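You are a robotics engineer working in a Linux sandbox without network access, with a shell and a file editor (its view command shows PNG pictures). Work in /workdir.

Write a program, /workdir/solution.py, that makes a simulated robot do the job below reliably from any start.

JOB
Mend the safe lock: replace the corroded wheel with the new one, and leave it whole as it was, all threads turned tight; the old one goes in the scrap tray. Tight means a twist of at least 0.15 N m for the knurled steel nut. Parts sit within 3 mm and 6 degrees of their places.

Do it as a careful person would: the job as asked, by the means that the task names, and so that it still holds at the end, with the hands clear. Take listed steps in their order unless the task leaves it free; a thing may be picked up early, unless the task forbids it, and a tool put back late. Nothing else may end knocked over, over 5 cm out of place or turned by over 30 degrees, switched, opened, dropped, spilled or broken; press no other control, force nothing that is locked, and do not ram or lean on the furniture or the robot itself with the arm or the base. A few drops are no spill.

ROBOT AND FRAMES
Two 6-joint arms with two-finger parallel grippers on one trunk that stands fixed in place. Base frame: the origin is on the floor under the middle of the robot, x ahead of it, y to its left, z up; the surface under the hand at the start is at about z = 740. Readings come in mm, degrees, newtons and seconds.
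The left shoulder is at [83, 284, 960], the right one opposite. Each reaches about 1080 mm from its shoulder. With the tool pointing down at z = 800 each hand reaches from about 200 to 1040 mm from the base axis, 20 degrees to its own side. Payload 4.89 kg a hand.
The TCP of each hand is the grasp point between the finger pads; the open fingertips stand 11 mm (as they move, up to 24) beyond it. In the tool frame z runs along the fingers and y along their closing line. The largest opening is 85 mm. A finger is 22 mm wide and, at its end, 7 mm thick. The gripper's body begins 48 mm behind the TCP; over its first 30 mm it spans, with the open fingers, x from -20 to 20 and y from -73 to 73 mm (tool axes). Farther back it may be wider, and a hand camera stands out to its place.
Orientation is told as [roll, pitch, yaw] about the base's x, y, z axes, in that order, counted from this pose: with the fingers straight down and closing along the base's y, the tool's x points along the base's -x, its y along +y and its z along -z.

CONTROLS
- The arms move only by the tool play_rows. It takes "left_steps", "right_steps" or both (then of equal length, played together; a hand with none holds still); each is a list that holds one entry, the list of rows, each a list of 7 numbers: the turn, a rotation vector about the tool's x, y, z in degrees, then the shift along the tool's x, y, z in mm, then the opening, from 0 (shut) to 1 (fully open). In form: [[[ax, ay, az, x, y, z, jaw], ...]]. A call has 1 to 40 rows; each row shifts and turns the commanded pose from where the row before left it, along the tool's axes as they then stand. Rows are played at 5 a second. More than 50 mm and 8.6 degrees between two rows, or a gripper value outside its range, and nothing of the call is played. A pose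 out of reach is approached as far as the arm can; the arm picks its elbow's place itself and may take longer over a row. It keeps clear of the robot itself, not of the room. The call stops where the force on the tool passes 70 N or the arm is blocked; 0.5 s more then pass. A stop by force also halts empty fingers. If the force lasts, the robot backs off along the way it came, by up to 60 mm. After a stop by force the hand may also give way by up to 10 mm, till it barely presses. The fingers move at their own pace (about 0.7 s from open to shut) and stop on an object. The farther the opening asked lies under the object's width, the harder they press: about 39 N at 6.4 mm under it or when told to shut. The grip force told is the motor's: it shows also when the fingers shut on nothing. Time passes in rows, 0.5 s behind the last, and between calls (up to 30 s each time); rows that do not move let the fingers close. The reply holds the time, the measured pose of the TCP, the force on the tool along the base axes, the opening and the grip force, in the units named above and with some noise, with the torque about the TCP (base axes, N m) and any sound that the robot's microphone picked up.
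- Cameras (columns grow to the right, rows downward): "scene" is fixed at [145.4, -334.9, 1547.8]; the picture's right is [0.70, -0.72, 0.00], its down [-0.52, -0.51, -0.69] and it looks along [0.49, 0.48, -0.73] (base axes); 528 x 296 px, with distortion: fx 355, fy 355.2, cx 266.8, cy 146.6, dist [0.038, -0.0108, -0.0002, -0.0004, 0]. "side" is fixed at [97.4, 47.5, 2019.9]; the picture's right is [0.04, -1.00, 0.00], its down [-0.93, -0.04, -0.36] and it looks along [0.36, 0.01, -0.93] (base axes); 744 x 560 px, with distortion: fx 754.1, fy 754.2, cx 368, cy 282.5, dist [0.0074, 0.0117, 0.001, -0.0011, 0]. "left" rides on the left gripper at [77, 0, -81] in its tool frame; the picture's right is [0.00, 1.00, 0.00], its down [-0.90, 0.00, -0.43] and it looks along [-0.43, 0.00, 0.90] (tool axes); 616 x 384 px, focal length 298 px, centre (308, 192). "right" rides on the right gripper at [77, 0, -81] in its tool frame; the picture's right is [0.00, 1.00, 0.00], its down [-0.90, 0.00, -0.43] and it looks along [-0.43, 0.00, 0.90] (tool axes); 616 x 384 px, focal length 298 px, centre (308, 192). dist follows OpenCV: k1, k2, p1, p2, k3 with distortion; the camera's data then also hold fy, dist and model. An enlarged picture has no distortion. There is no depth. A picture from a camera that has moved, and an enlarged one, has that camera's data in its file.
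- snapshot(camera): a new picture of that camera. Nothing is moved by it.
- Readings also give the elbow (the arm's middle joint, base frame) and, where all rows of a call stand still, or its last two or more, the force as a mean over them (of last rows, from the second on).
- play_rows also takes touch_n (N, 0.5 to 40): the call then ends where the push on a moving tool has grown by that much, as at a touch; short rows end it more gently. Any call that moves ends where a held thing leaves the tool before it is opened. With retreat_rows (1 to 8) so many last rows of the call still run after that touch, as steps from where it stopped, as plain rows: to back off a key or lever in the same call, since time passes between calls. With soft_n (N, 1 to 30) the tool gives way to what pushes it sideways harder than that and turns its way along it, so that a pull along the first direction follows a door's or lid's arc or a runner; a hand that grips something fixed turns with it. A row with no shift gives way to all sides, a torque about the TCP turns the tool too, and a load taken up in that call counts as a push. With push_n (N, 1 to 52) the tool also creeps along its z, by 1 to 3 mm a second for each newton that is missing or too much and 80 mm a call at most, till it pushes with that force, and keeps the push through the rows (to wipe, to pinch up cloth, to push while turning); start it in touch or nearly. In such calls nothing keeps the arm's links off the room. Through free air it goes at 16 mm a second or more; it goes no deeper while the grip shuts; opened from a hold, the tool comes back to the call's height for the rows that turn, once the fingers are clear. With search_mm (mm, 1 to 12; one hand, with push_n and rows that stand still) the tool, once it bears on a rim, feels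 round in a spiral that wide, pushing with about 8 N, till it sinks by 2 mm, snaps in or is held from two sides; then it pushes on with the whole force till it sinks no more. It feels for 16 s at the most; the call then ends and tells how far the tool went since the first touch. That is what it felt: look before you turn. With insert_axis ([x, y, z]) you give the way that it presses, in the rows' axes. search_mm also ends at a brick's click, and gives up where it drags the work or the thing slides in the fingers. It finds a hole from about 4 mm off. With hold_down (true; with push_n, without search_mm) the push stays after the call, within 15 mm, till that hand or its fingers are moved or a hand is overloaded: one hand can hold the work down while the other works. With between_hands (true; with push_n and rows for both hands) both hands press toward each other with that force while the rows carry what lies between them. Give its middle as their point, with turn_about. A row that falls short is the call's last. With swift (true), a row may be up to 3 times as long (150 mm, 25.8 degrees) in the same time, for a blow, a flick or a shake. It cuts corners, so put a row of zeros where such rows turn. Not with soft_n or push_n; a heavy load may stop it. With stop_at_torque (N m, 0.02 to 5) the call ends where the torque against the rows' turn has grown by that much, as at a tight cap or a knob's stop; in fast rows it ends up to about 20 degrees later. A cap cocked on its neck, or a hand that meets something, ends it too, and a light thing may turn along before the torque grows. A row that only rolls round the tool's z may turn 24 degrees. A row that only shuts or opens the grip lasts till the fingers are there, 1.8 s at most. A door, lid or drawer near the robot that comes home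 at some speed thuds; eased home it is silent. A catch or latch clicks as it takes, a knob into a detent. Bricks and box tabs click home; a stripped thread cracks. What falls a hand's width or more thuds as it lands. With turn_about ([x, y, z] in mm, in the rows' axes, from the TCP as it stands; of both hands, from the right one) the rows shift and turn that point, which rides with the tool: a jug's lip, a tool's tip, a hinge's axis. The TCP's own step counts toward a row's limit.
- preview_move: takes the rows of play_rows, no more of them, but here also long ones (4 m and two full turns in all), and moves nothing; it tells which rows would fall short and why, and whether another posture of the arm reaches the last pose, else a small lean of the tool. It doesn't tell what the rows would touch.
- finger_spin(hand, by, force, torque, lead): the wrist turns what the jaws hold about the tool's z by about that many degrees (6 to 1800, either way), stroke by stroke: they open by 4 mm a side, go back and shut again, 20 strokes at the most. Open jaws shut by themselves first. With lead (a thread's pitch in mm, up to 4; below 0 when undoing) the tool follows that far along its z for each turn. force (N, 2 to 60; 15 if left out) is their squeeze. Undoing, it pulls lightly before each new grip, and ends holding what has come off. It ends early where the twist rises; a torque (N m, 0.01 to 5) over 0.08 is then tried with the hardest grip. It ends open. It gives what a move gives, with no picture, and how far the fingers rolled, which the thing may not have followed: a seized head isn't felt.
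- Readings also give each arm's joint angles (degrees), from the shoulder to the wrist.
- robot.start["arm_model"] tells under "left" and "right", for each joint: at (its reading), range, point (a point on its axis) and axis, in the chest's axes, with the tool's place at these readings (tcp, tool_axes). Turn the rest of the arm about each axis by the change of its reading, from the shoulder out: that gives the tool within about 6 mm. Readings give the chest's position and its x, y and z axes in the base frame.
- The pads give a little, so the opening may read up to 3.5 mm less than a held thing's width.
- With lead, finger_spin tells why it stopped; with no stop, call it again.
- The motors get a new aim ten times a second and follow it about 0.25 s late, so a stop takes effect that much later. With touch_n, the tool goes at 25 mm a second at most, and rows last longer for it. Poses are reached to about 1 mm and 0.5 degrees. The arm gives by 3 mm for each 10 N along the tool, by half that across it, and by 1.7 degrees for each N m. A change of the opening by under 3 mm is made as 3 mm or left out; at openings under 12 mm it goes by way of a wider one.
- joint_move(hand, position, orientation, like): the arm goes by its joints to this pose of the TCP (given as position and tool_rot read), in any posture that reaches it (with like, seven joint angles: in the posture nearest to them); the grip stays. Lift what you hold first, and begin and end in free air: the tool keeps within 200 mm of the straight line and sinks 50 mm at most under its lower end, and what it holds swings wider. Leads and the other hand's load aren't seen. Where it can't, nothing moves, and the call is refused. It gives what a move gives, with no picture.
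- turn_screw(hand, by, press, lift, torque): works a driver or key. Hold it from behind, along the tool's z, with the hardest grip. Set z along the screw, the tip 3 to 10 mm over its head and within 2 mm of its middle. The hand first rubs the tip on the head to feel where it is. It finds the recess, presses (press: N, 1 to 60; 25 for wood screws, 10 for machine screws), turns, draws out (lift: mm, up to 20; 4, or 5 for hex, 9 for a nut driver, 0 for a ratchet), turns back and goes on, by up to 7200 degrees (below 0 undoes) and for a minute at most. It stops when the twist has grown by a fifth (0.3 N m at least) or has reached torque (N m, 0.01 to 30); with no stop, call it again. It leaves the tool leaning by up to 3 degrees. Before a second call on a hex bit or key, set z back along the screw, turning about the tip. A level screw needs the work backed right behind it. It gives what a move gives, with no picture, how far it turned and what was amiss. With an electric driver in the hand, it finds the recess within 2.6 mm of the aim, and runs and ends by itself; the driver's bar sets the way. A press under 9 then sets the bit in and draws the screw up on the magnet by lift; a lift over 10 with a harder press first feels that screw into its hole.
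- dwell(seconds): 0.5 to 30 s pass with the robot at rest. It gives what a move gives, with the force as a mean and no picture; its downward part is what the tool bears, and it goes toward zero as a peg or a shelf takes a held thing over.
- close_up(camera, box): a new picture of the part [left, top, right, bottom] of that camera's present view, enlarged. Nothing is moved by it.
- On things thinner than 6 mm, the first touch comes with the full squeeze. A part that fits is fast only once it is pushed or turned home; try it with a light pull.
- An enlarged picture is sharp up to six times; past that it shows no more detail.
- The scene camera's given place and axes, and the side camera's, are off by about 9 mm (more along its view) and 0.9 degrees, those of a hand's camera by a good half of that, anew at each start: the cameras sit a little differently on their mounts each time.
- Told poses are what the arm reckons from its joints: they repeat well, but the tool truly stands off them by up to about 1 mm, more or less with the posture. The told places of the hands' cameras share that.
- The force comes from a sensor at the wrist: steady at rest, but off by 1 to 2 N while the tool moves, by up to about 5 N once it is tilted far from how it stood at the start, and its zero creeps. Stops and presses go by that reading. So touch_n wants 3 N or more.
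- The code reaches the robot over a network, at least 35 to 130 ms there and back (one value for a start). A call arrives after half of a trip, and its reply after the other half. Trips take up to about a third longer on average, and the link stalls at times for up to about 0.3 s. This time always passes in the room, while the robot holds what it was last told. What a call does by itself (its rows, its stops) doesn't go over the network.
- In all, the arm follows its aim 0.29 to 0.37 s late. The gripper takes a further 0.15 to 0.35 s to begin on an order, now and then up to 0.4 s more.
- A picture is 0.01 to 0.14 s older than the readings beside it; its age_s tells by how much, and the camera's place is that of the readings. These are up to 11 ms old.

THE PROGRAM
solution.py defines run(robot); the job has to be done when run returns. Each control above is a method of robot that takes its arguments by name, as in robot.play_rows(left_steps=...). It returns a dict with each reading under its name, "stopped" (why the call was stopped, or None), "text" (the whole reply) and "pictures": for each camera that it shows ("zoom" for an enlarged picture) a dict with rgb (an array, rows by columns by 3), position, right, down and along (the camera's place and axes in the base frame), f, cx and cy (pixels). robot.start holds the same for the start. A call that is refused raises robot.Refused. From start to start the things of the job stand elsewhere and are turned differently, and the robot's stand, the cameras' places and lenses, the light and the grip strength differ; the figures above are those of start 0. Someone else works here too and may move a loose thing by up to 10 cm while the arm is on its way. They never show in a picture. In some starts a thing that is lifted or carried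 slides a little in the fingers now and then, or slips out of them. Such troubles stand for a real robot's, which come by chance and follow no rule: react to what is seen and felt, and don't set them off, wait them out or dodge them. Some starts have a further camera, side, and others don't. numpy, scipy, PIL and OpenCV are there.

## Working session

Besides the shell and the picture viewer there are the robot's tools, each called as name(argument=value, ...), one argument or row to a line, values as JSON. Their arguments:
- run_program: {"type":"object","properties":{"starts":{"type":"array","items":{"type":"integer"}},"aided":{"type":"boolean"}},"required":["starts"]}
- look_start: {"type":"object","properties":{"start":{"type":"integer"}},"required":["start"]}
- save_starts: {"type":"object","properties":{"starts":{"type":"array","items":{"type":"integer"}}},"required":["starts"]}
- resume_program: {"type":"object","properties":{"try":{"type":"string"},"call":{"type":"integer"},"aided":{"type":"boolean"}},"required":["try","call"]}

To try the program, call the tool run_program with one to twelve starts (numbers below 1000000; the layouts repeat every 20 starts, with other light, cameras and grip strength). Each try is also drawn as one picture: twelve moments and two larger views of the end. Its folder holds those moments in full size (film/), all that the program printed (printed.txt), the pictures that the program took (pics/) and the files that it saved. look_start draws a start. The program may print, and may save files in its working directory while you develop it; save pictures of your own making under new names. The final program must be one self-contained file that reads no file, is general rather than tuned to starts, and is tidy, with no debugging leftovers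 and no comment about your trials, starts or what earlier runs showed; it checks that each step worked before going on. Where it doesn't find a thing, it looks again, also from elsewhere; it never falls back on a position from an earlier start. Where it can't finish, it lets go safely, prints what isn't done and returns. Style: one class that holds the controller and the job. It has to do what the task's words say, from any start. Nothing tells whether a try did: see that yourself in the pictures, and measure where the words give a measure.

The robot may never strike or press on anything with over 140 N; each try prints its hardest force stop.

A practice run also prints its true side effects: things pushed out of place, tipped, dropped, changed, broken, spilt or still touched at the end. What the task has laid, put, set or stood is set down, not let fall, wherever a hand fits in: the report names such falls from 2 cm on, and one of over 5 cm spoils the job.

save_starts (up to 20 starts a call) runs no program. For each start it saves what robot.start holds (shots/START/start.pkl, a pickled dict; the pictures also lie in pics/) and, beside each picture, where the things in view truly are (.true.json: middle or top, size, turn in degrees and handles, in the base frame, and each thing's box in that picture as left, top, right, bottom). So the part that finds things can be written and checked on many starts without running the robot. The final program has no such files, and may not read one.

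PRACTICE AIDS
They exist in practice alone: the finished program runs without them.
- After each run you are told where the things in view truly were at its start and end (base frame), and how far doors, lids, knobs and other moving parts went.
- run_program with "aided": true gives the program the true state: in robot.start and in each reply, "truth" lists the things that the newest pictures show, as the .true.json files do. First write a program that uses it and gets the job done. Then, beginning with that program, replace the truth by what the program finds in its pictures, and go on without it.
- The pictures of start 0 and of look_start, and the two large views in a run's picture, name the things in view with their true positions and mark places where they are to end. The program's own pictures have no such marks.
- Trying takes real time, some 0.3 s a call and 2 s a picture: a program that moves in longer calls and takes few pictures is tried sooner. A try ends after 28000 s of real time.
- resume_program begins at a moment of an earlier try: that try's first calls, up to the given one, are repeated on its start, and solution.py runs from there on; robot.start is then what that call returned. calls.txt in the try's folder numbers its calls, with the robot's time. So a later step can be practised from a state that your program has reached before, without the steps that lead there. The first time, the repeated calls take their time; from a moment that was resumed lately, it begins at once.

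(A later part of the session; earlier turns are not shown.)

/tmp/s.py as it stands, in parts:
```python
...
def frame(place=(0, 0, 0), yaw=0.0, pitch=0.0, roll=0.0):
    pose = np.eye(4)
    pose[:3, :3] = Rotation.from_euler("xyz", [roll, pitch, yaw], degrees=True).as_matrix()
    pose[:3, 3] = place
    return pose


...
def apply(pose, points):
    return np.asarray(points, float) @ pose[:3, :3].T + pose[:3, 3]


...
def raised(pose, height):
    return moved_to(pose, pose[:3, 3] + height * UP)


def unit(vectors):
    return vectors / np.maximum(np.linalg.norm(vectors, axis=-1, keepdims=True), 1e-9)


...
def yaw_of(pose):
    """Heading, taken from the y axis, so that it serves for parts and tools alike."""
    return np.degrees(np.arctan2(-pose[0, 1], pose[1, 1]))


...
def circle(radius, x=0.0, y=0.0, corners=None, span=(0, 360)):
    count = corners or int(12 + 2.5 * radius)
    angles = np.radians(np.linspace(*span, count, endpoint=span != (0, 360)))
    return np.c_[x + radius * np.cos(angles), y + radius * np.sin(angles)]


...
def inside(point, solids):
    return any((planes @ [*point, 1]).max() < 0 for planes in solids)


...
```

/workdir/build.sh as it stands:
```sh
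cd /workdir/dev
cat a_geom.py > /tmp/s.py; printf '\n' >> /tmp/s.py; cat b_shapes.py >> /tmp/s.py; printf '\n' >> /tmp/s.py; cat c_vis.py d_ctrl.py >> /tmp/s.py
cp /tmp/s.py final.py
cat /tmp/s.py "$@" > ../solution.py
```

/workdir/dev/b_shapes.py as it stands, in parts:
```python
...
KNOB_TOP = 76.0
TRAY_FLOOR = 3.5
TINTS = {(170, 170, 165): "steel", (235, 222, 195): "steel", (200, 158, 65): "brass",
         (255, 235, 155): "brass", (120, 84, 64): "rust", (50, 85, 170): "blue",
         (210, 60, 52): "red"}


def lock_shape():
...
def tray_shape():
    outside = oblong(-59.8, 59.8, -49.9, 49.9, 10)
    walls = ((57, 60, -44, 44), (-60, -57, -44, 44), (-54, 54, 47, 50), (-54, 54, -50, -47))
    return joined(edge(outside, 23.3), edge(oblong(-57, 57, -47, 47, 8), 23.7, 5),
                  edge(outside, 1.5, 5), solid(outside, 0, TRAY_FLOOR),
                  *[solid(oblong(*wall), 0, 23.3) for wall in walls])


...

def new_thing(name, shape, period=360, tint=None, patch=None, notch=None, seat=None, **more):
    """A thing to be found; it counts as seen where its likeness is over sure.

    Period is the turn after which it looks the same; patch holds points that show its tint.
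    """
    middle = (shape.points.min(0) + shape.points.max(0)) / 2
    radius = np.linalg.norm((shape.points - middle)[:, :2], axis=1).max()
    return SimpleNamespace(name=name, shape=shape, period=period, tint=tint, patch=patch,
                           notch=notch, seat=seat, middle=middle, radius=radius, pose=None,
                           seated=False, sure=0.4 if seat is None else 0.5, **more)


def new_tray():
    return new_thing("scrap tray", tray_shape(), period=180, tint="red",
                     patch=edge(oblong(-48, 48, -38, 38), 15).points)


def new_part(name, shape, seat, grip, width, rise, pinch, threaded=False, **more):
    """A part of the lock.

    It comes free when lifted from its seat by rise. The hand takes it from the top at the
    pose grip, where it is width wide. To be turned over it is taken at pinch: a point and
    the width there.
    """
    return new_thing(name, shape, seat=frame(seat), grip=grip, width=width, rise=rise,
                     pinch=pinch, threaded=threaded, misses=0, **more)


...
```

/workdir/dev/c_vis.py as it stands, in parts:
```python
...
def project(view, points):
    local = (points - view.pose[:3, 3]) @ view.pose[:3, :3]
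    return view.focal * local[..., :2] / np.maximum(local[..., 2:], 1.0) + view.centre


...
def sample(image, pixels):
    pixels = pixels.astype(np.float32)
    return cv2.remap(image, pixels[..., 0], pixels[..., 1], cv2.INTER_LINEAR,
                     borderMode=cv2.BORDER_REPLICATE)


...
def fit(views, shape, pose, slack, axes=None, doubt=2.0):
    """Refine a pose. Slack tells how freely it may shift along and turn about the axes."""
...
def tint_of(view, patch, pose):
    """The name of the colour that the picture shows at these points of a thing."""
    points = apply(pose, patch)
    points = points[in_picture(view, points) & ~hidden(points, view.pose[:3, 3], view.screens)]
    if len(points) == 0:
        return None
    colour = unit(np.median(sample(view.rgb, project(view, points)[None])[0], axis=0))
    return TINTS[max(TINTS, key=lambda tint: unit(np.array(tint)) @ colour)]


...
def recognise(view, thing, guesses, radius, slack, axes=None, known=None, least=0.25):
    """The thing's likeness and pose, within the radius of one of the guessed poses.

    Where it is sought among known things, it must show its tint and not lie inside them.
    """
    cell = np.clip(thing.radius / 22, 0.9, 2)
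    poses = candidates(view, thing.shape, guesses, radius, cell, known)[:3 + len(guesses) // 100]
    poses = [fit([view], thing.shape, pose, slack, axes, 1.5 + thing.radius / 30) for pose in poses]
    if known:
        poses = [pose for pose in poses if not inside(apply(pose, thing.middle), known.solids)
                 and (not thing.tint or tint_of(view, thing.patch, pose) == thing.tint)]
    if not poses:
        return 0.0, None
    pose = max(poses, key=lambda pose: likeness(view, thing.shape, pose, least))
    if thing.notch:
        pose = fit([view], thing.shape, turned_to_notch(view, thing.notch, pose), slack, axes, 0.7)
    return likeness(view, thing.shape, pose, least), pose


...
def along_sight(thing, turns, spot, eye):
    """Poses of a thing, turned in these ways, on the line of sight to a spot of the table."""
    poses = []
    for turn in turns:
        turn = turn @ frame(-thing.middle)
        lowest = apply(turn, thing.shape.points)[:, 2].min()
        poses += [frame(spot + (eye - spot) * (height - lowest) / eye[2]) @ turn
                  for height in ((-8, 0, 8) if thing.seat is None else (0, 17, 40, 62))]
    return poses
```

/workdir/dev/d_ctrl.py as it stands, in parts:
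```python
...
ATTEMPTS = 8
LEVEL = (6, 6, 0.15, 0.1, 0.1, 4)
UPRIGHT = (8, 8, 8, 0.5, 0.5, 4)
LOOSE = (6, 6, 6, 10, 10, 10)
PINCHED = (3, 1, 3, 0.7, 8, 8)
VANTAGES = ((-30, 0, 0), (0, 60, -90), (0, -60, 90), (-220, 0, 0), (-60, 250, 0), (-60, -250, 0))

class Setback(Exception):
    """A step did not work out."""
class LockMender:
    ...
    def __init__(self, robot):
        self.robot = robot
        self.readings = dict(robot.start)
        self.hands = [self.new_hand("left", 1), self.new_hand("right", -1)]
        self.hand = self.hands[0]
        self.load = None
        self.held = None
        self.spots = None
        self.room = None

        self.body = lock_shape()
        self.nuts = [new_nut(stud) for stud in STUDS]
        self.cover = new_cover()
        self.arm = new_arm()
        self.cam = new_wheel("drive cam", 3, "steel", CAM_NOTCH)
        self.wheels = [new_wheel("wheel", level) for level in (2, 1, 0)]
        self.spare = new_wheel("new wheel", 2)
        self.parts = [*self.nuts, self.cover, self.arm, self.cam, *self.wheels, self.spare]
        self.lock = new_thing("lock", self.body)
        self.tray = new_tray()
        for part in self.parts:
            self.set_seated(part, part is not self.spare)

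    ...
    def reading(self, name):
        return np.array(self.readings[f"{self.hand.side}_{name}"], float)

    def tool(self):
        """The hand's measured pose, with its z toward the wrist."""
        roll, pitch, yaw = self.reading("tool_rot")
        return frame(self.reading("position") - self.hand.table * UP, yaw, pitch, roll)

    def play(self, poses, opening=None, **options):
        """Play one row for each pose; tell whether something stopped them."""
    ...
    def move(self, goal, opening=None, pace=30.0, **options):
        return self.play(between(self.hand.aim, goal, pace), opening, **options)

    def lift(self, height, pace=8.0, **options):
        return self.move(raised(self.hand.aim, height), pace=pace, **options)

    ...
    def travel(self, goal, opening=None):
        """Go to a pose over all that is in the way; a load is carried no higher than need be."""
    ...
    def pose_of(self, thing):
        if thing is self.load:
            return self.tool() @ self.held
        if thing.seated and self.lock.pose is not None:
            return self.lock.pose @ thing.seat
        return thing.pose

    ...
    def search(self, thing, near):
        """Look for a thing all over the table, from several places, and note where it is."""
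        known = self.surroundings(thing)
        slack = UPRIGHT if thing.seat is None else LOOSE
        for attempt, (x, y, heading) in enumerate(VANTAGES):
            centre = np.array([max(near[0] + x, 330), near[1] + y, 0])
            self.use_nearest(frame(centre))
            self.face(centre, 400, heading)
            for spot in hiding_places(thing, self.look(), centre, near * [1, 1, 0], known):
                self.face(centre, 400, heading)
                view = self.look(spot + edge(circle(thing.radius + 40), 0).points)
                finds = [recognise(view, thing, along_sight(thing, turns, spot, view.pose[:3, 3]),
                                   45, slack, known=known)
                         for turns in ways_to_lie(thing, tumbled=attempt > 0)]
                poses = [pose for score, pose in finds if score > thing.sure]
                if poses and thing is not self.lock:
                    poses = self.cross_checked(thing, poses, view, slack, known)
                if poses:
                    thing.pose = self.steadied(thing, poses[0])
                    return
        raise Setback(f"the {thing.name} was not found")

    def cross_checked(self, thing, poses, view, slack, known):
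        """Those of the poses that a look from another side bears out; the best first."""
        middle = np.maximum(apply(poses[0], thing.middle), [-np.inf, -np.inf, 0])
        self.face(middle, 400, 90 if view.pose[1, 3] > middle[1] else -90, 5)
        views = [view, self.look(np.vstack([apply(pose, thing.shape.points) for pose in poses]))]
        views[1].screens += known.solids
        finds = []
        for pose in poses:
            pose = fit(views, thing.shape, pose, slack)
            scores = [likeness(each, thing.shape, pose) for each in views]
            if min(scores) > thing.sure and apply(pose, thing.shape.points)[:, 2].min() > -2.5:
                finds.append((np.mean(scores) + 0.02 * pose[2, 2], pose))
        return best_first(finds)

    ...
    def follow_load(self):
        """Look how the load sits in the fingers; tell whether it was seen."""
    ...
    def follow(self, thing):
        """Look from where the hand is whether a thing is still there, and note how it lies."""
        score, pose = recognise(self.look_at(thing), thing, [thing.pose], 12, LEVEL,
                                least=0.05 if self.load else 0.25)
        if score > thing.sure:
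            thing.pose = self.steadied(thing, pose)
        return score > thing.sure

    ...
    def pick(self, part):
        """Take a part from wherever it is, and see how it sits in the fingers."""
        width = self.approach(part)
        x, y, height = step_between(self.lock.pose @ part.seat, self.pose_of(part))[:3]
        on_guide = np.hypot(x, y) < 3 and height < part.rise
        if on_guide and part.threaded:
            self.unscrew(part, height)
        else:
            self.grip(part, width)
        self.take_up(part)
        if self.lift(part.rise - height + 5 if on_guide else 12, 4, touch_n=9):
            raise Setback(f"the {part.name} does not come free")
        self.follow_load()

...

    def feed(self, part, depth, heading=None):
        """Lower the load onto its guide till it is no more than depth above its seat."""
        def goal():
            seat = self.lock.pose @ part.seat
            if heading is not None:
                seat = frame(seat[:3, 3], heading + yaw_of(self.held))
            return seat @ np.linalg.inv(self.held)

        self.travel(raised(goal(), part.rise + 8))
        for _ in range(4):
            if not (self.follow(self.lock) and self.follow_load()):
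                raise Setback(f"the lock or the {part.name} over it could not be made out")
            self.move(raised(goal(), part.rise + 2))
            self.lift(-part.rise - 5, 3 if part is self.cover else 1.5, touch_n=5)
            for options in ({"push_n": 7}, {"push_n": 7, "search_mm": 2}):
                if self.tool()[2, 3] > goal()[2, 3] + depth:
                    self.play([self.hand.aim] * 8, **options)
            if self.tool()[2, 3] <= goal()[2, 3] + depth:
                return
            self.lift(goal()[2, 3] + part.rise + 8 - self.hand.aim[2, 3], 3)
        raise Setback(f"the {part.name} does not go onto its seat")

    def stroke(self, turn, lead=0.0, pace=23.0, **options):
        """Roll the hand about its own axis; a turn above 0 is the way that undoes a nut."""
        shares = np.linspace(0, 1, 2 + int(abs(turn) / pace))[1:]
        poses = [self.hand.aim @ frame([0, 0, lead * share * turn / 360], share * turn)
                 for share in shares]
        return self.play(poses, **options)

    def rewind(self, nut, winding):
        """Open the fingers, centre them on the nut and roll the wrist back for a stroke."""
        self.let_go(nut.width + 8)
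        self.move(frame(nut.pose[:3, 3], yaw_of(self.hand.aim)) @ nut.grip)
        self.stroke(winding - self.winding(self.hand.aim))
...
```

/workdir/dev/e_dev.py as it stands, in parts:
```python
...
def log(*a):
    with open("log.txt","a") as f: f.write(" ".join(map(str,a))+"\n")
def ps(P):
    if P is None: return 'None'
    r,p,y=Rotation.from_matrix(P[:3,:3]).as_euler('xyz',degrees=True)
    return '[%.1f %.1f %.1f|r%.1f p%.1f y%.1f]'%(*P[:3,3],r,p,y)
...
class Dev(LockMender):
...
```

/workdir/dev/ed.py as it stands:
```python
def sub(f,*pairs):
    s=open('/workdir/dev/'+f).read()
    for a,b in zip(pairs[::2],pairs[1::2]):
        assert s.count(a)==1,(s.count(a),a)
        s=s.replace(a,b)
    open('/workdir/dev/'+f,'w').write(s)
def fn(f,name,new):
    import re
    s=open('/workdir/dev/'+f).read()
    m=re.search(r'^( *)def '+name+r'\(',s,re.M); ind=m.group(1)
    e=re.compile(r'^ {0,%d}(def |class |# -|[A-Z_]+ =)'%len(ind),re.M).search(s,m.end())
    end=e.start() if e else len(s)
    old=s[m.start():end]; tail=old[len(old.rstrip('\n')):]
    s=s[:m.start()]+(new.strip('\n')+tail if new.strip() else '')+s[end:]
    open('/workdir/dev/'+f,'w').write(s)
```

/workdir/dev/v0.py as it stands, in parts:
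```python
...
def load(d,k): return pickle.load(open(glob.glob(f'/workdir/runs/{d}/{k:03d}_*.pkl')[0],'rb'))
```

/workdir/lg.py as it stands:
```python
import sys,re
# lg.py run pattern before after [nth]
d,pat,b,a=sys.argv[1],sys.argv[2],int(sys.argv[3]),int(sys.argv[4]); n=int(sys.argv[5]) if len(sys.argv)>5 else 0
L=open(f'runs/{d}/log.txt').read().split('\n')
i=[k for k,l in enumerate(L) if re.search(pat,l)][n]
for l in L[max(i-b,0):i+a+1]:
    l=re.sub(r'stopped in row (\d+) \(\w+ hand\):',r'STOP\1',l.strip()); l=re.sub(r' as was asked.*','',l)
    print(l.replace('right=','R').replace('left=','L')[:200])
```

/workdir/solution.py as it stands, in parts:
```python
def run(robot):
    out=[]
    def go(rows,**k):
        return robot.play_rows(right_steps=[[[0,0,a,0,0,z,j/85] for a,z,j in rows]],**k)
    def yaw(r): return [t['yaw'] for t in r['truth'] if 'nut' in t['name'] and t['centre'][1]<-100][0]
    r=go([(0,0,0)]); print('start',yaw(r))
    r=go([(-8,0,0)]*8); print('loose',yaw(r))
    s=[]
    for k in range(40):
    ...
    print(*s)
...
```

```bash
cd /workdir/dev && cat > /tmp/e1.py <<'EOF'
import sys; sys.path.insert(0,'/workdir/dev')
from ed import *
sub('b_shapes.py',
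'''         (255, 235, 155): "brass", (120, 84, 64): "rust", (50, 85, 170): "blue",
         (210, 60, 52): "red"}''',
'''         (255, 235, 155): "brass", (120, 84, 64): "rust", (145, 92, 62): "rust",
         (50, 85, 170): "blue", (210, 60, 52): "red"}
GLARE = 200''',
'''def new_thing(name, shape, period=360, tint=None, patch=None, notch=None, seat=None, **more):
    """A thing to be found; it counts as seen where its likeness is over sure.

    Period is the turn after which it looks the same; patch holds points that show its tint.
    """''',
'''def new_thing(name, shape, heights, slack, period=360, tint=None, patch=None, notch=None,
              seat=None, **more):
    """A thing to be found; it counts as seen where its likeness is over sure.

    It is sought at these heights over the table, and with this slack. Period is the turn
    after which it looks the same; patch holds points that show its tint.
    """''',
'''    return SimpleNamespace(name=name, shape=shape, period=period, tint=tint, patch=patch,
                           notch=notch, seat=seat, middle=middle, radius=radius, pose=None,
                           seated=False, sure=0.4 if seat is None else 0.5, **more)''',
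'''    return SimpleNamespace(name=name, shape=shape, heights=heights, slack=slack, period=period,
                           tint=tint, patch=patch, notch=notch, seat=seat, middle=middle,
                           radius=radius, pose=None, seated=False,
                           sure=0.4 if seat is None else 0.5, **more)''',
'''    return new_thing("scrap tray", tray_shape(), period=180, tint="red",''',
'''    return new_thing("scrap tray", tray_shape(), (0,), LEVEL, period=180, tint="red",''',
'''    return new_thing(name, shape, seat=frame(seat), grip=grip, width=width, rise=rise,
                     pinch=pinch, threaded=threaded, misses=0, **more)''',
'''    return new_thing(name, shape, (0, 17, 40, 62), LOOSE, seat=frame(seat), grip=grip,
                     width=width, rise=rise, pinch=pinch, threaded=threaded, misses=0, **more)''',
'''TRAY_FLOOR = 3.5
''','''TRAY_FLOOR = 3.5
LEVEL = (6, 6, 0.15, 0.1, 0.1, 4)
UPRIGHT = (8, 8, 8, 0.5, 0.5, 4)
LOOSE = (6, 6, 6, 10, 10, 10)
PINCHED = (3, 1, 3, 0.7, 8, 8)
''')
sub('c_vis.py',
'''    colour = unit(np.median(sample(view.rgb, project(view, points)[None])[0], axis=0))
''','''    colour = np.median(sample(view.rgb, project(view, points)[None])[0], axis=0)
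    if colour[1] > GLARE:
        return "glare"
''',
'''        poses = [pose for pose in poses if not inside(apply(pose, thing.middle), known.solids)
                 and (not thing.tint or tint_of(view, thing.patch, pose) == thing.tint)]
''','''        poses = [pose for pose in poses if not inside(apply(pose, thing.middle), known.solids)]
    if known and thing.tint:
        poses = [pose for pose in poses
                 if tint_of(view, thing.patch, pose) in (thing.tint, "glare")]
''',
'''for height in ((-8, 0, 8) if thing.seat is None else (0, 17, 40, 62))]''','''for height in thing.heights]''')
sub('d_ctrl.py',
'''LEVEL = (6, 6, 0.15, 0.1, 0.1, 4)
UPRIGHT = (8, 8, 8, 0.5, 0.5, 4)
LOOSE = (6, 6, 6, 10, 10, 10)
PINCHED = (3, 1, 3, 0.7, 8, 8)
''','',
'new_thing("lock", self.body)','new_thing("lock", self.body, (-8, 0, 8), UPRIGHT)',
'''        slack = UPRIGHT if thing.seat is None else LOOSE
''','',
'45, slack, known=known)','45, thing.slack, known=known)',
'self.cross_checked(thing, poses, view, slack, known)','self.cross_checked(thing, poses, view, known)',
'def cross_checked(self, thing, poses, view, slack, known)','def cross_checked(self, thing, poses, view, known)',
'pose = fit(views, thing.shape, pose, slack)\n','pose = fit(views, thing.shape, pose, thing.slack)\n',
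'''        if self.lift(part.rise - height + 5 if on_guide else 12, 4, touch_n=9):
            raise Setback''','''        free = raised(self.hand.aim, part.rise - height + 5 if on_guide else 12)
        if all(self.move(free, pace=4, touch_n=9) for _ in range(3)):
            raise Setback''')
fn('d_ctrl.py','feed','''
    def feed(self, part, depth, heading=None):
        """Lower the load onto its guide till it is no more than depth above its seat."""
        def goal():
            seat = self.lock.pose @ part.seat
            if heading is not None:
                seat = frame(seat[:3, 3], heading + yaw_of(self.held))
            return seat @ np.linalg.inv(self.held)

        def is_home():
            return self.tool()[2, 3] <= goal()[2, 3] + depth

        self.travel(raised(goal(), part.rise + 8))
        for attempt in range(5):
            if not (self.follow(self.lock) and self.follow_load()):
                raise Setback(f"the lock or the {part.name} over it could not be made out")
            self.move(raised(goal(), part.rise + 2))
            self.lift(-part.rise - 5, 3 if part is self.cover else 1.5, touch_n=5)
            for radius in (0, 0.7, 1.2):
                if not is_home():
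                    self.wiggle(radius)
            if attempt and not is_home():
                self.play([self.hand.aim] * 8, push_n=7, search_mm=2)
            if is_home():
                return
            self.lift(goal()[2, 3] + part.rise + 8 - self.hand.aim[2, 3], 3)
        raise Setback(f"the {part.name} does not go onto its seat")

    def wiggle(self, radius):
        """Push the load lightly while it goes round a small circle."""
        shifts = [*circle(radius, corners=10), (radius, 0), (0, 0), (0, 0)]
        self.play([frame([x, y, 0]) @ self.hand.aim for x, y in shifts], push_n=7)
''')
EOF
python3 /tmp/e1.py && cd .. && python3 lg.py 015_start6 "does not come free" 8 14
```

```text
APPROACH drive cam
c307 L17 t499 [735.0 33.0 97.6|r0.2 p-0.1 y0.0] F -0.5 -0.3 0.3 Tz 0.02 w 35.2 0.1
rec #137 lock 0.70 [735.4 20.0 -0.3|r0.1 p-0.2 y0.1] n=1 0.4s
c309 L1 t500 [735.3 33.1 86.6|r0.2 p-0.2 y0.0] F -0.7 -0.4 0.3 Tz 0.02 w 35.2 0.0
c310 L7 touch_n=4 t503 [735.1 33.3 69.7|r0.2 p-0.1 y0.0] F -0.7 0.3 0.4 Tz 0.01 w 35.2 0.0
approach -> 26
c311 L1 t504 [735.2 33.6 69.8|r0.3 p-0.2 y0.0] F -0.3 1.0 0.9 Tz 0.01 w 25.9 27.7
c312 L5 touch_n=9 t505 [734.8 33.9 69.4|r0.2 p-0.1 y0.0] F -0.5 -0.2 0.2 Tz 0.02 w 25.9 28.1 STOP2 TOUCH
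!!! SETBACK pick the drive cam does not come free
RECOVER
c313 L5 touch_n=9 t507 [734.7 33.4 79.8|r0.2 p-0.1 y0.0] F -0.3 -0.4 -0.6 Tz -0.01 w 25.9 27.7
SET_ASIDE drive cam
SET_DOWN [481.1 -4.3 28.0|r0.0 p0.0 y0.0]
c314 L15 t511 [480.8 -3.7 58.6|r0.0 p0.2 y0.0] F -0.1 -0.2 -0.6 Tz 0.01 w 25.9 27.5
c315 L6 touch_n=4 t512 [481.0 -4.1 39.3|r0.0 p0.2 y0.0] F -0.6 -0.4 -0.5 Tz 0.02 w 25.9 28.2
c316 L13 touch_n=4 t515 [481.0 -3.8 27.2|r0.0 p0.2 y0.0] F -0.4 -0.9 0.6 Tz 0.0 w 25.9 28.2 STOP10 TOUCH
c317 L1 t516 [481.0 -3.7 28.3|r0.0 p0.2 y0.0] F -0.4 -0.9 -0.1 Tz 0.0 w 25.9 27.0
c318 L1 t517 [481.0 -3.7 28.4|r0.0 p0.2 y0.0] F -0.2 -0.6 0.5 Tz 0.0 w 36.0 0.0
c319 L4 t519 [480.9 -3.9 53.0|r0.0 p0.2 y0.0] F -0.4 -0.1 0.0 Tz 0.0 w 36.0 0.0
set_down -> True
c320 L1 t520 [480.9 -3.9 53.0|r0.0 p0.2 y0.0] F -0.3 -0.6 0.0 Tz 0.0 w 41.9 0.0
c321 L3 t521 [480.9 -3.8 72.5|r0.0 p0.2 y0.0] F -0.7 -0.6 0.4 Tz -0.01 w 41.9 0.1
LOCATE lock
```

```bash
cd /workdir && cat > dev/x_fault.py <<'EOF'

P_FAULT=0.5
_play=Dev.play
def _fplay(s,poses,opening=None,**o):
    if not hasattr(s,'rng'):
        s.rng=np.random.default_rng(int(np.asarray(s.robot.start['pictures']['left']['rgb']).sum())%100000); s.done=set(); s.phase='out'
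    if s.load is s.spare: s.phase='in'
    key=(id(s.load),s.phase)
    if s.load and not o and len(poses)>7 and key not in s.done and np.linalg.norm(poses[0][:2,3]-poses[-1][:2,3])>40:
        s.done.add(key)
        if s.rng.random()<P_FAULT:
            k=int(s.rng.integers(1,len(poses)-3))
            _play(s,poses[:k]); log('!!! INJECT',s.load.name,s.phase,ps(np.linalg.inv(s.lock.pose)@s.pose_of(s.load)),'call',s.calls)
            _play(s,poses[k:k+3],s.reading('gripper_width').item()+12)
            _play(s,poses[k+3:]); return _play(s,[s.hand.aim]*2,0)
    return _play(s,poses,opening,**o)
Dev.play=_fplay
EOF
sh build.sh e_dev.py x_fault.py && python3 -c "import ast;ast.parse(open('solution.py').read())"
```

```text
(no output)
```

run_program(
  starts=[0,1,2,3,4,5,6,8,12,13,14,16],
  aided=true,
)

```text
start 0: the program ran to its end; ended at 769 s after 424 calls; force stops 0; side effects: none; picture: runs/017_start0/film.png
truly, at the start (base frame, mm): wheel middle [512.0, 248.0, 761.0], turned -107.0 degrees; safe lock cover middle [635.0, 20.0, 784.0], turned -90.0 degrees; knurled steel nut middle [662.0, 62.0, 809.0], turned -90.0 degrees; knurled steel nut middle [608.0, -22.0, 809.0], turned -90.0 degrees; scrap top [546.0, -200.0, 744.0], turned -65.0 degrees; scrap tray middle [546.0, -200.0, 752.0], turned -65.0 degrees; safe lock parts board middle [596.0, 301.0, 748.0], turned -107.0 degrees; safe lock plate middle [635.0, 20.0, 775.0], turned -90.0 degrees; safe lock leaflet middle [865.0, 20.0, 873.0], turned -90.0 degrees
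truly, at the end (base frame, mm): wheel middle [635.0, 34.0, 759.0], turned -90.0 degrees; wheel middle [635.0, 34.0, 768.0], turned -90.0 degrees; wheel middle [512.0, 248.0, 761.0], turned -107.0 degrees; drive cam middle [635.0, 34.0, 786.0], turned -90.0 degrees; blue drop arm middle [570.0, 31.0, 744.0], turned -78.0 degrees; safe lock cover middle [430.0, -64.0, 772.0], turned -90.0 degrees; knurled steel nut middle [525.0, 92.0, 746.0], turned 44.0 degrees; knurled steel nut middle [513.0, 21.0, 746.0], turned -105.0 degrees; corroded wheel middle [635.0, 34.0, 777.0], turned -90.0 degrees; scrap top [546.0, -200.0, 744.0], turned -65.0 degrees; safe lock parts board middle [596.0, 301.0, 748.0], turned -107.0 degrees; scrap tray middle [546.0, -200.0, 752.0], turned -65.0 degrees
Starting the step anew: the nut slipped out of the fingers.
Starting the step anew: the nut slipped out of the fingers.
Starting the step anew: the nut slipped out of the fingers.
Starting the step anew: the cover slipped out of the fingers.
Starting the step anew: the drop arm slipped out of the fingers.
Starting the step anew: the fingers missed the drop arm.
Starting the step anew: the fingers missed the drop arm.
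Starting the step anew: the fingers missed the drop arm.
Starting the step anew: the fingers missed the drop arm.
Starting the step anew: the fingers missed the drop arm.
Starting the step anew: the fingers missed the drop arm.
The job is not done: the fingers missed the drop arm. Not in the lock: nut, nut, cover, drop arm, new wheel.

start 1: the program ran to its end; ended at 1364 s after 805 calls; force stops 0; side effects: none; picture: runs/017_start1/film.png
truly, at the start (base frame, mm): wheel middle [573.0, 139.0, 761.0], turned -102.0 degrees; safe lock cover middle [735.0, -80.0, 784.0], turned -90.0 degrees; knurled steel nut middle [762.0, -38.0, 809.0], turned -90.0 degrees; knurled steel nut middle [708.0, -122.0, 809.0], turned -90.0 degrees; scrap top [734.0, -285.0, 744.0], turned -58.0 degrees; scrap tray middle [734.0, -285.0, 752.0], turned -58.0 degrees; safe lock parts board middle [652.0, 199.0, 748.0], turned -102.0 degrees; safe lock plate middle [735.0, -80.0, 775.0], turned -90.0 degrees
truly, at the end (base frame, mm): wheel middle [735.0, -66.0, 759.0], turned -90.0 degrees; wheel middle [735.0, -66.0, 768.0], turned -90.0 degrees; wheel middle [735.0, -66.0, 777.0], turned -94.0 degrees; drive cam middle [653.0, -100.0, 744.0], turned -90.0 degrees; blue drop arm middle [591.0, -224.0, 744.0], turned -89.0 degrees; safe lock cover middle [518.0, -8.0, 772.0], turned -90.0 degrees; knurled steel nut middle [625.0, -152.0, 746.0], turned -147.0 degrees; knurled steel nut middle [614.0, -79.0, 746.0], turned -151.0 degrees; corroded wheel middle [731.0, -254.0, 748.0], turned -114.0 degrees; scrap top [734.0, -283.0, 744.0], turned -58.0 degrees; scrap tray middle [734.0, -283.0, 752.0], turned -58.0 degrees; safe lock parts board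 middle [652.0, 199.0, 748.0], turned -102.0 degrees
Starting the step anew: the nut slipped out of the fingers.
Starting the step anew: the drop arm slipped out of the fingers.
Starting the step anew: the corroded wheel slipped out of the fingers.
Starting the step anew: the new wheel slipped out of the fingers.
Starting the step anew: the drive cam slipped out of the fingers.
Starting the step anew: the drive cam does not sit right.
Starting the step anew: the drive cam does not sit right.
Starting the step anew: the drive cam does not sit right.
Starting the step anew: the drive cam does not sit right.
Starting the step anew: the drive cam does not sit right.
Starting the step anew: the drive cam does not sit right.
The job is not done: the drive cam does not sit right. Not in the lock: nut, nut, cover, drop arm, drive cam, corroded wheel.

start 2: the program ran to its end; ended at 2659 s after 1327 calls; force stops 0; side effects: none; picture: runs/017_start2/film.png
truly, at the start (base frame, mm): wheel middle [541.0, 236.0, 761.0], turned -89.0 degrees; safe lock cover middle [685.0, 70.0, 784.0], turned -90.0 degrees; knurled steel nut middle [712.0, 112.0, 809.0], turned -90.0 degrees; knurled steel nut middle [658.0, 28.0, 809.0], turned -90.0 degrees; scrap top [675.0, -123.0, 744.0], turned -127.0 degrees; safe lock parts board middle [605.0, 313.0, 748.0], turned -89.0 degrees; scrap tray middle [675.0, -123.0, 752.0], turned -127.0 degrees; safe lock leaflet middle [897.0, 112.0, 873.0], turned -86.0 degrees; safe lock plate middle [685.0, 70.0, 775.0], turned -90.0 degrees
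truly, at the end (base frame, mm): wheel middle [541.0, 236.0, 761.0], turned -89.0 degrees; safe lock cover middle [685.0, 70.0, 784.0], turned -90.0 degrees; knurled steel nut middle [712.0, 112.0, 815.0], turned 32.0 degrees; knurled steel nut middle [562.0, 70.0, 746.0], turned -107.0 degrees; scrap top [675.0, -123.0, 744.0], turned -127.0 degrees; safe lock parts board middle [605.0, 313.0, 748.0], turned -89.0 degrees; scrap tray middle [675.0, -123.0, 752.0], turned -127.0 degrees
Starting the step anew: the nut slipped out of the fingers.
Starting the step anew: the nut was not found.
Starting the step anew: the nut was not found.
Starting the step anew: the nut was not found.
Starting the step anew: the nut was not found.
Starting the step anew: the nut was not found.
Starting the step anew: the nut was not found.
The job is not done: the nut was not found. Not in the lock: nut, nut, new wheel.

start 3: the program ran to its end; ended at 2548 s after 872 calls; force stops 0; side effects: none; picture: runs/017_start3/film.png
truly, at the start (base frame, mm): wheel middle [587.0, 176.0, 761.0], turned -92.0 degrees; safe lock cover middle [735.0, -30.0, 784.0], turned -90.0 degrees; knurled steel nut middle [762.0, 12.0, 809.0], turned -90.0 degrees; knurled steel nut middle [708.0, -72.0, 809.0], turned -90.0 degrees; scrap top [721.0, -190.0, 744.0], turned -110.0 degrees; safe lock parts board middle [655.0, 248.0, 748.0], turned -92.0 degrees; scrap tray middle [721.0, -190.0, 752.0], turned -110.0 degrees; safe lock plate middle [735.0, -30.0, 775.0], turned -90.0 degrees
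truly, at the end (base frame, mm): wheel middle [734.0, -16.0, 759.0], turned -90.0 degrees; wheel middle [734.0, -16.0, 768.0], turned -90.0 degrees; wheel middle [587.0, 176.0, 761.0], turned -92.0 degrees; drive cam middle [734.0, -16.0, 786.0], turned -90.0 degrees; blue drop arm middle [750.0, -48.0, 790.0], turned -90.0 degrees; safe lock cover middle [700.0, -43.0, 800.0], turned -72.0 degrees; knurled steel nut middle [625.0, 42.0, 746.0], turned -165.0 degrees; knurled steel nut middle [613.0, -29.0, 746.0], turned -46.0 degrees; corroded wheel middle [734.0, -16.0, 777.0], turned -90.0 degrees; scrap top [721.0, -190.0, 744.0], turned -110.0 degrees; safe lock parts board middle [655.0, 248.0, 748.0], turned -92.0 degrees; scrap tray middle [721.0, -190.0, 752.0], turned -110.0 degrees
Starting the step anew: the nut slipped out of the fingers.
Starting the step anew: the nut slipped out of the fingers.
Starting the step anew: the cover slipped out of the fingers.
Starting the step anew: the lock was not found.
Starting the step anew: the lock was not found.
Starting the step anew: the lock was not found.
Starting the step anew: the lock was not found.
Starting the step anew: the lock was not found.
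Starting the step anew: the lock was not found.
The job is not done: the lock was not found. Not in the lock: nut, nut, cover, new wheel.

start 4: the program ran to its end; ended at 1283 s after 719 calls; force stops 0; side effects: none; picture: runs/017_start4/film.png
truly, at the start (base frame, mm): wheel middle [493.0, 208.0, 761.0], turned -82.0 degrees; safe lock cover middle [635.0, 20.0, 784.0], turned -90.0 degrees; knurled steel nut middle [662.0, 62.0, 809.0], turned -90.0 degrees; knurled steel nut middle [608.0, -22.0, 809.0], turned -90.0 degrees; scrap top [638.0, -196.0, 744.0], turned -123.0 degrees; scrap tray middle [638.0, -196.0, 752.0], turned -123.0 degrees; safe lock plate middle [635.0, 20.0, 775.0], turned -90.0 degrees; safe lock parts board middle [547.0, 291.0, 748.0], turned -82.0 degrees; safe lock leaflet middle [867.0, 37.0, 873.0], turned -86.0 degrees
truly, at the end (base frame, mm): wheel middle [635.0, 33.0, 759.0], turned -90.0 degrees; wheel middle [635.0, 33.0, 768.0], turned -90.0 degrees; wheel middle [634.0, 33.0, 777.0], turned -89.0 degrees; drive cam middle [503.0, 84.0, 744.0], turned -90.0 degrees; blue drop arm middle [526.0, -136.0, 744.0], turned -89.0 degrees; safe lock cover middle [405.0, -28.0, 772.0], turned -90.0 degrees; knurled steel nut middle [511.0, -47.0, 746.0], turned -122.0 degrees; knurled steel nut middle [512.0, 15.0, 746.0], turned -115.0 degrees; corroded wheel middle [639.0, -196.0, 748.0], turned -92.0 degrees; scrap top [638.0, -196.0, 744.0], turned -123.0 degrees; safe lock parts board middle [547.0, 291.0, 748.0], turned -82.0 degrees; scrap tray middle [638.0, -196.0, 752.0], turned -123.0 degrees
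Starting the step anew: the cover slipped out of the fingers.
Starting the step anew: the drop arm slipped out of the fingers.
Starting the step anew: the drive cam slipped out of the fingers.
Starting the step anew: the corroded wheel slipped out of the fingers.
Starting the step anew: the drive cam slipped out of the fingers.
Starting the step anew: the drive cam does not sit right.
Starting the step anew: the drive cam does not sit right.
Starting the step anew: the drive cam does not sit right.
Starting the step anew: the drive cam does not sit right.
Starting the step anew: the drive cam does not sit right.
Starting the step anew: the drive cam does not sit right.
The job is not done: the drive cam does not sit right. Not in the lock: nut, nut, cover, drop arm, drive cam, corroded wheel.

start 5: the program ran to its end; ended at 1182 s after 668 calls; force stops 0; side effects: none; picture: runs/017_start5/film.png
truly, at the start (base frame, mm): wheel middle [521.0, 237.0, 761.0], turned -101.0 degrees; safe lock cover middle [635.0, 70.0, 784.0], turned -90.0 degrees; knurled steel nut middle [662.0, 112.0, 809.0], turned -90.0 degrees; knurled steel nut middle [608.0, 28.0, 809.0], turned -90.0 degrees; scrap top [548.0, -137.0, 744.0], turned -102.0 degrees; scrap tray middle [548.0, -137.0, 752.0], turned -102.0 degrees; safe lock parts board middle [599.0, 298.0, 748.0], turned -101.0 degrees; safe lock plate middle [635.0, 70.0, 775.0], turned -90.0 degrees
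truly, at the end (base frame, mm): wheel middle [635.0, 82.0, 759.0], turned -90.0 degrees; wheel middle [635.0, 82.0, 768.0], turned -90.0 degrees; wheel middle [635.0, 82.0, 777.0], turned -94.0 degrees; drive cam middle [553.0, 5.0, 751.0], turned -93.0 degrees; blue drop arm middle [405.0, 166.0, 744.0], turned -90.0 degrees; safe lock cover middle [405.0, 22.0, 772.0], turned -90.0 degrees; knurled steel nut middle [526.0, 6.0, 748.0], turned -13.0 degrees; knurled steel nut middle [513.0, 68.0, 746.0], turned -51.0 degrees; corroded wheel middle [548.0, -137.0, 748.0], turned -90.0 degrees; scrap top [548.0, -137.0, 744.0], turned -102.0 degrees; safe lock parts board middle [600.0, 298.0, 748.0], turned -101.0 degrees; scrap tray middle [548.0, -137.0, 752.0], turned -102.0 degrees
Starting the step anew: the nut slipped out of the fingers.
Starting the step anew: the nut slipped out of the fingers.
Starting the step anew: the cover slipped out of the fingers.
Starting the step anew: the drive cam slipped out of the fingers.
Starting the step anew: the new wheel slipped out of the fingers.
Starting the step anew: the drive cam slipped out of the fingers.
Starting the step anew: the drive cam does not sit right.
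Starting the step anew: the drive cam does not sit right.
Starting the step anew: the drive cam does not sit right.
Starting the step anew: the fingers missed the drive cam.
Starting the step anew: the drive cam does not sit right.
Starting the step anew: the drive cam does not sit right.
The job is not done: the drive cam does not sit right. Not in the lock: nut, nut, cover, drop arm, drive cam, corroded wheel.

start 6: the program ran to its end; ended at 879 s after 514 calls; force stops 0; side effects: none; picture: runs/017_start6/film.png
truly, at the start (base frame, mm): wheel middle [593.0, 223.0, 761.0], turned -90.0 degrees; safe lock cover middle [735.0, 20.0, 784.0], turned -90.0 degrees; knurled steel nut middle [762.0, 62.0, 809.0], turned -90.0 degrees; knurled steel nut middle [708.0, -22.0, 809.0], turned -90.0 degrees; scrap top [705.0, -237.0, 744.0], turned -121.0 degrees; safe lock parts board middle [658.0, 297.0, 748.0], turned -90.0 degrees; scrap tray middle [705.0, -237.0, 752.0], turned -121.0 degrees; safe lock plate middle [735.0, 20.0, 775.0], turned -90.0 degrees; safe lock leaflet middle [952.0, -3.0, 873.0], turned -87.0 degrees
truly, at the end (base frame, mm): wheel middle [737.0, 34.0, 759.0], turned -90.0 degrees; wheel middle [737.0, 34.0, 768.0], turned -90.0 degrees; wheel middle [593.0, 223.0, 761.0], turned -90.0 degrees; drive cam middle [737.0, 34.0, 786.0], turned -91.0 degrees; blue drop arm middle [690.0, 43.0, 756.0], turned -79.0 degrees; safe lock cover middle [506.0, -28.0, 772.0], turned -90.0 degrees; knurled steel nut middle [609.0, -17.0, 746.0], turned 8.0 degrees; knurled steel nut middle [611.0, 23.0, 751.0], turned 140.0 degrees; corroded wheel middle [737.0, 34.0, 777.0], turned -90.0 degrees; scrap top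 [705.0, -237.0, 744.0], turned -121.0 degrees; safe lock parts board middle [658.0, 297.0, 748.0], turned -90.0 degrees; scrap tray middle [705.0, -237.0, 752.0], turned -121.0 degrees
Starting the step anew: the nut slipped out of the fingers.
Starting the step anew: the nut slipped out of the fingers.
Starting the step anew: the cover slipped out of the fingers.
Starting the step anew: the drop arm slipped out of the fingers.
Starting the step anew: the fingers missed the drop arm.
Starting the step anew: the fingers missed the drop arm.
Starting the step anew: the fingers missed the drop arm.
Starting the step anew: the fingers missed the drop arm.
Starting the step anew: the fingers missed the drop arm.
Starting the step anew: the fingers missed the drop arm.
The job is not done: the fingers missed the drop arm. Not in the lock: nut, nut, cover, drop arm, new wheel.

start 8: the program ran to its end; ended at 1528 s after 877 calls; force stops 0; side effects: none; picture: runs/017_start8/film.png
truly, at the start (base frame, mm): wheel middle [592.0, 167.0, 761.0], turned -91.0 degrees; safe lock cover middle [735.0, -30.0, 784.0], turned -90.0 degrees; knurled steel nut middle [762.0, 12.0, 809.0], turned -90.0 degrees; knurled steel nut middle [708.0, -72.0, 809.0], turned -90.0 degrees; scrap top [673.0, -242.0, 744.0], turned -123.0 degrees; safe lock parts board middle [659.0, 241.0, 748.0], turned -91.0 degrees; scrap tray middle [673.0, -242.0, 752.0], turned -123.0 degrees; safe lock plate middle [735.0, -30.0, 775.0], turned -90.0 degrees
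truly, at the end (base frame, mm): wheel middle [735.0, -16.0, 777.0], turned -90.0 degrees; safe lock cover middle [736.0, -29.0, 784.0], turned -90.0 degrees; knurled steel nut middle [762.0, 13.0, 809.0], turned 57.0 degrees; knurled steel nut middle [708.0, -72.0, 809.0], turned -41.0 degrees; corroded wheel middle [673.0, -242.0, 748.0], turned -90.0 degrees; scrap top [673.0, -242.0, 744.0], turned -123.0 degrees; safe lock parts board middle [659.0, 241.0, 748.0], turned -91.0 degrees; scrap tray middle [673.0, -242.0, 752.0], turned -123.0 degrees
Starting the step anew: the corroded wheel slipped out of the fingers.
Starting the step anew: the corroded wheel was not found.
Starting the step anew: the corroded wheel was not found.
Starting the step anew: the drive cam slipped out of the fingers.
Starting the step anew: the cover slipped out of the fingers.
Starting the step anew: the cover slipped out of the fingers.
Starting the step anew: the nut slipped out of the fingers.
The lock is mended and shut, and the corroded wheel lies in the scrap tray.

start 12: the program ran to its end; ended at 1248 s after 754 calls; force stops 0; side effects: none; picture: runs/017_start12/film.png
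truly, at the start (base frame, mm): wheel middle [480.0, 174.0, 761.0], turned -97.0 degrees; safe lock cover middle [635.0, -30.0, 784.0], turned -90.0 degrees; knurled steel nut middle [662.0, 12.0, 809.0], turned -90.0 degrees; knurled steel nut middle [608.0, -72.0, 809.0], turned -90.0 degrees; scrap top [549.0, -215.0, 744.0], turned -63.0 degrees; safe lock parts board middle [554.0, 241.0, 748.0], turned -97.0 degrees; scrap tray middle [549.0, -215.0, 752.0], turned -63.0 degrees; safe lock leaflet middle [846.0, -11.0, 873.0], turned -86.0 degrees; safe lock plate middle [635.0, -30.0, 775.0], turned -90.0 degrees
truly, at the end (base frame, mm): wheel middle [635.0, -17.0, 759.0], turned -90.0 degrees; wheel middle [635.0, -17.0, 768.0], turned -90.0 degrees; wheel middle [635.0, -17.0, 777.0], turned -94.0 degrees; drive cam middle [571.0, -44.0, 752.0], turned -117.0 degrees; blue drop arm middle [417.0, 66.0, 744.0], turned -91.0 degrees; safe lock cover middle [406.0, -78.0, 772.0], turned -90.0 degrees; knurled steel nut middle [525.0, 42.0, 746.0], turned 58.0 degrees; knurled steel nut middle [513.0, -29.0, 746.0], turned -76.0 degrees; corroded wheel middle [550.0, -215.0, 748.0], turned -90.0 degrees; scrap top [549.0, -215.0, 744.0], turned -63.0 degrees; safe lock parts board middle [554.0, 241.0, 748.0], turned -97.0 degrees; scrap tray middle [549.0, -215.0, 752.0], turned -63.0 degrees
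Starting the step anew: the nut slipped out of the fingers.
Starting the step anew: the nut slipped out of the fingers.
Starting the step anew: the nut slipped out of the fingers.
Starting the step anew: the drop arm slipped out of the fingers.
Starting the step anew: the drive cam slipped out of the fingers.
Starting the step anew: the drive cam slipped out of the fingers.
Starting the step anew: the drive cam slipped out of the fingers.
Starting the step anew: the drive cam does not sit right.
Starting the step anew: the drive cam does not sit right.
Starting the step anew: the drive cam does not sit right.
Starting the step anew: the drive cam does not sit right.
Starting the step anew: the drive cam does not sit right.
Starting the step anew: the drive cam does not sit right.
The job is not done: the drive cam does not sit right. Not in the lock: nut, nut, cover, drop arm, drive cam, corroded wheel.

start 13: the program ran to its end; ended at 1349 s after 755 calls; force stops 0; side effects: none; picture: runs/017_start13/film.png
truly, at the start (base frame, mm): wheel middle [566.0, 210.0, 761.0], turned -74.0 degrees; safe lock cover middle [685.0, 70.0, 784.0], turned -90.0 degrees; knurled steel nut middle [712.0, 112.0, 809.0], turned -90.0 degrees; knurled steel nut middle [658.0, 28.0, 809.0], turned -90.0 degrees; scrap top [708.0, -164.0, 744.0], turned -76.0 degrees; scrap tray middle [708.0, -164.0, 752.0], turned -76.0 degrees; safe lock parts board middle [609.0, 300.0, 748.0], turned -74.0 degrees; safe lock plate middle [685.0, 70.0, 775.0], turned -90.0 degrees
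truly, at the end (base frame, mm): wheel middle [682.0, 80.0, 759.0], turned -87.0 degrees; wheel middle [682.0, 80.0, 768.0], turned -86.0 degrees; wheel middle [682.0, 80.0, 777.0], turned -87.0 degrees; drive cam middle [682.0, 80.0, 786.0], turned -97.0 degrees; blue drop arm middle [686.0, 16.0, 771.0], turned -93.0 degrees; safe lock cover middle [456.0, 11.0, 772.0], turned -90.0 degrees; knurled steel nut middle [455.0, 4.0, 746.0], turned -169.0 degrees; knurled steel nut middle [573.0, 9.0, 746.0], turned -65.0 degrees; corroded wheel middle [708.0, -164.0, 748.0], turned -90.0 degrees; scrap top [708.0, -164.0, 744.0], turned -76.0 degrees; safe lock parts board middle [609.0, 300.0, 748.0], turned -74.0 degrees; scrap tray middle [708.0, -164.0, 752.0], turned -76.0 degrees
Starting the step anew: the nut slipped out of the fingers.
Starting the step anew: the fingers missed the nut.
Starting the step anew: the fingers missed the nut.
Starting the step anew: the fingers missed the nut.
Starting the step anew: the nut slipped out of the fingers.
Starting the step anew: the cover slipped out of the fingers.
Starting the step anew: the drop arm slipped out of the fingers.
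Starting the step anew: the corroded wheel slipped out of the fingers.
Starting the step anew: the new wheel slipped out of the fingers.
Starting the step anew: the drop arm slipped out of the fingers.
Starting the step anew: the fingers missed the drop arm.
Starting the step anew: the fingers missed the drop arm.
Starting the step anew: the fingers missed the drop arm.
Starting the step anew: the fingers missed the drop arm.
Starting the step anew: the fingers missed the drop arm.
Starting the step anew: the fingers missed the drop arm.
The job is not done: the fingers missed the drop arm. Not in the lock: nut, nut, cover, drop arm, corroded wheel.

start 14: the program ran to its end; ended at 1062 s after 595 calls; force stops 0; side effects: none; picture: runs/017_start14/film.png
truly, at the start (base frame, mm): wheel middle [600.0, 194.0, 761.0], turned -95.0 degrees; safe lock cover middle [735.0, 20.0, 784.0], turned -90.0 degrees; knurled steel nut middle [762.0, 62.0, 809.0], turned -90.0 degrees; knurled steel nut middle [708.0, -22.0, 809.0], turned -90.0 degrees; scrap top [702.0, -207.0, 744.0], turned -120.0 degrees; scrap tray middle [702.0, -207.0, 752.0], turned -120.0 degrees; safe lock parts board middle [671.0, 264.0, 748.0], turned -95.0 degrees; safe lock plate middle [735.0, 20.0, 775.0], turned -90.0 degrees
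truly, at the end (base frame, mm): wheel middle [735.0, 34.0, 759.0], turned -90.0 degrees; wheel middle [735.0, 34.0, 768.0], turned -90.0 degrees; wheel middle [735.0, 34.0, 777.0], turned -88.0 degrees; drive cam middle [554.0, 96.0, 744.0], turned -90.0 degrees; blue drop arm middle [576.0, -158.0, 744.0], turned -90.0 degrees; safe lock cover middle [505.0, -28.0, 772.0], turned -90.0 degrees; knurled steel nut middle [619.0, -53.0, 751.0], turned 23.0 degrees; knurled steel nut middle [612.0, 20.0, 746.0], turned -105.0 degrees; corroded wheel middle [702.0, -207.0, 748.0], turned -90.0 degrees; scrap top [702.0, -207.0, 744.0], turned -120.0 degrees; safe lock parts board middle [671.0, 264.0, 748.0], turned -95.0 degrees; scrap tray middle [702.0, -207.0, 752.0], turned -120.0 degrees
Starting the step anew: the nut slipped out of the fingers.
Starting the step anew: the corroded wheel slipped out of the fingers.
Starting the step anew: the drive cam slipped out of the fingers.
Starting the step anew: the drive cam does not sit right.
Starting the step anew: the drive cam does not sit right.
Starting the step anew: the drive cam does not sit right.
Starting the step anew: the drive cam does not sit right.
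Starting the step anew: the drive cam does not sit right.
Starting the step anew: the drive cam does not sit right.
The job is not done: the drive cam does not sit right. Not in the lock: nut, nut, cover, drop arm, drive cam, corroded wheel.

start 16: the program ran to its end; ended at 692 s after 390 calls; force stops 0; side effects: none; picture: runs/017_start16/film.png
truly, at the start (base frame, mm): wheel middle [523.0, 173.0, 761.0], turned -85.0 degrees; safe lock cover middle [635.0, -30.0, 784.0], turned -90.0 degrees; knurled steel nut middle [662.0, 12.0, 809.0], turned -90.0 degrees; knurled steel nut middle [608.0, -72.0, 809.0], turned -90.0 degrees; scrap top [665.0, -286.0, 744.0], turned -118.0 degrees; safe lock parts board middle [582.0, 253.0, 748.0], turned -85.0 degrees; safe lock plate middle [635.0, -30.0, 775.0], turned -90.0 degrees; scrap tray middle [665.0, -286.0, 752.0], turned -118.0 degrees; safe lock leaflet middle [858.0, -23.0, 873.0], turned -88.0 degrees
truly, at the end (base frame, mm): wheel middle [635.0, -16.0, 759.0], turned -90.0 degrees; wheel middle [635.0, -16.0, 768.0], turned -90.0 degrees; wheel middle [523.0, 173.0, 761.0], turned -85.0 degrees; drive cam middle [635.0, -16.0, 786.0], turned -90.0 degrees; blue drop arm middle [568.0, -45.0, 744.0], turned 64.0 degrees; safe lock cover middle [406.0, -78.0, 772.0], turned -90.0 degrees; knurled steel nut middle [574.0, -78.0, 751.0], turned 23.0 degrees; knurled steel nut middle [537.0, -24.0, 746.0], turned -70.0 degrees; corroded wheel middle [635.0, -16.0, 777.0], turned -90.0 degrees; scrap top [665.0, -286.0, 744.0], turned -118.0 degrees; safe lock parts board middle [582.0, 253.0, 748.0], turned -85.0 degrees; scrap tray middle [665.0, -286.0, 752.0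], turned -118.0 degrees
Starting the step anew: the nut slipped out of the fingers.
Starting the step anew: the cover slipped out of the fingers.
Starting the step anew: the drop arm slipped out of the fingers.
Starting the step anew: the fingers missed the drop arm.
Starting the step anew: the fingers missed the drop arm.
Starting the step anew: the fingers missed the drop arm.
Starting the step anew: the fingers missed the drop arm.
Starting the step anew: the fingers missed the drop arm.
Starting the step anew: the fingers missed the drop arm.
The job is not done: the fingers missed the drop arm. Not in the lock: nut, nut, cover, drop arm, new wheel.
```

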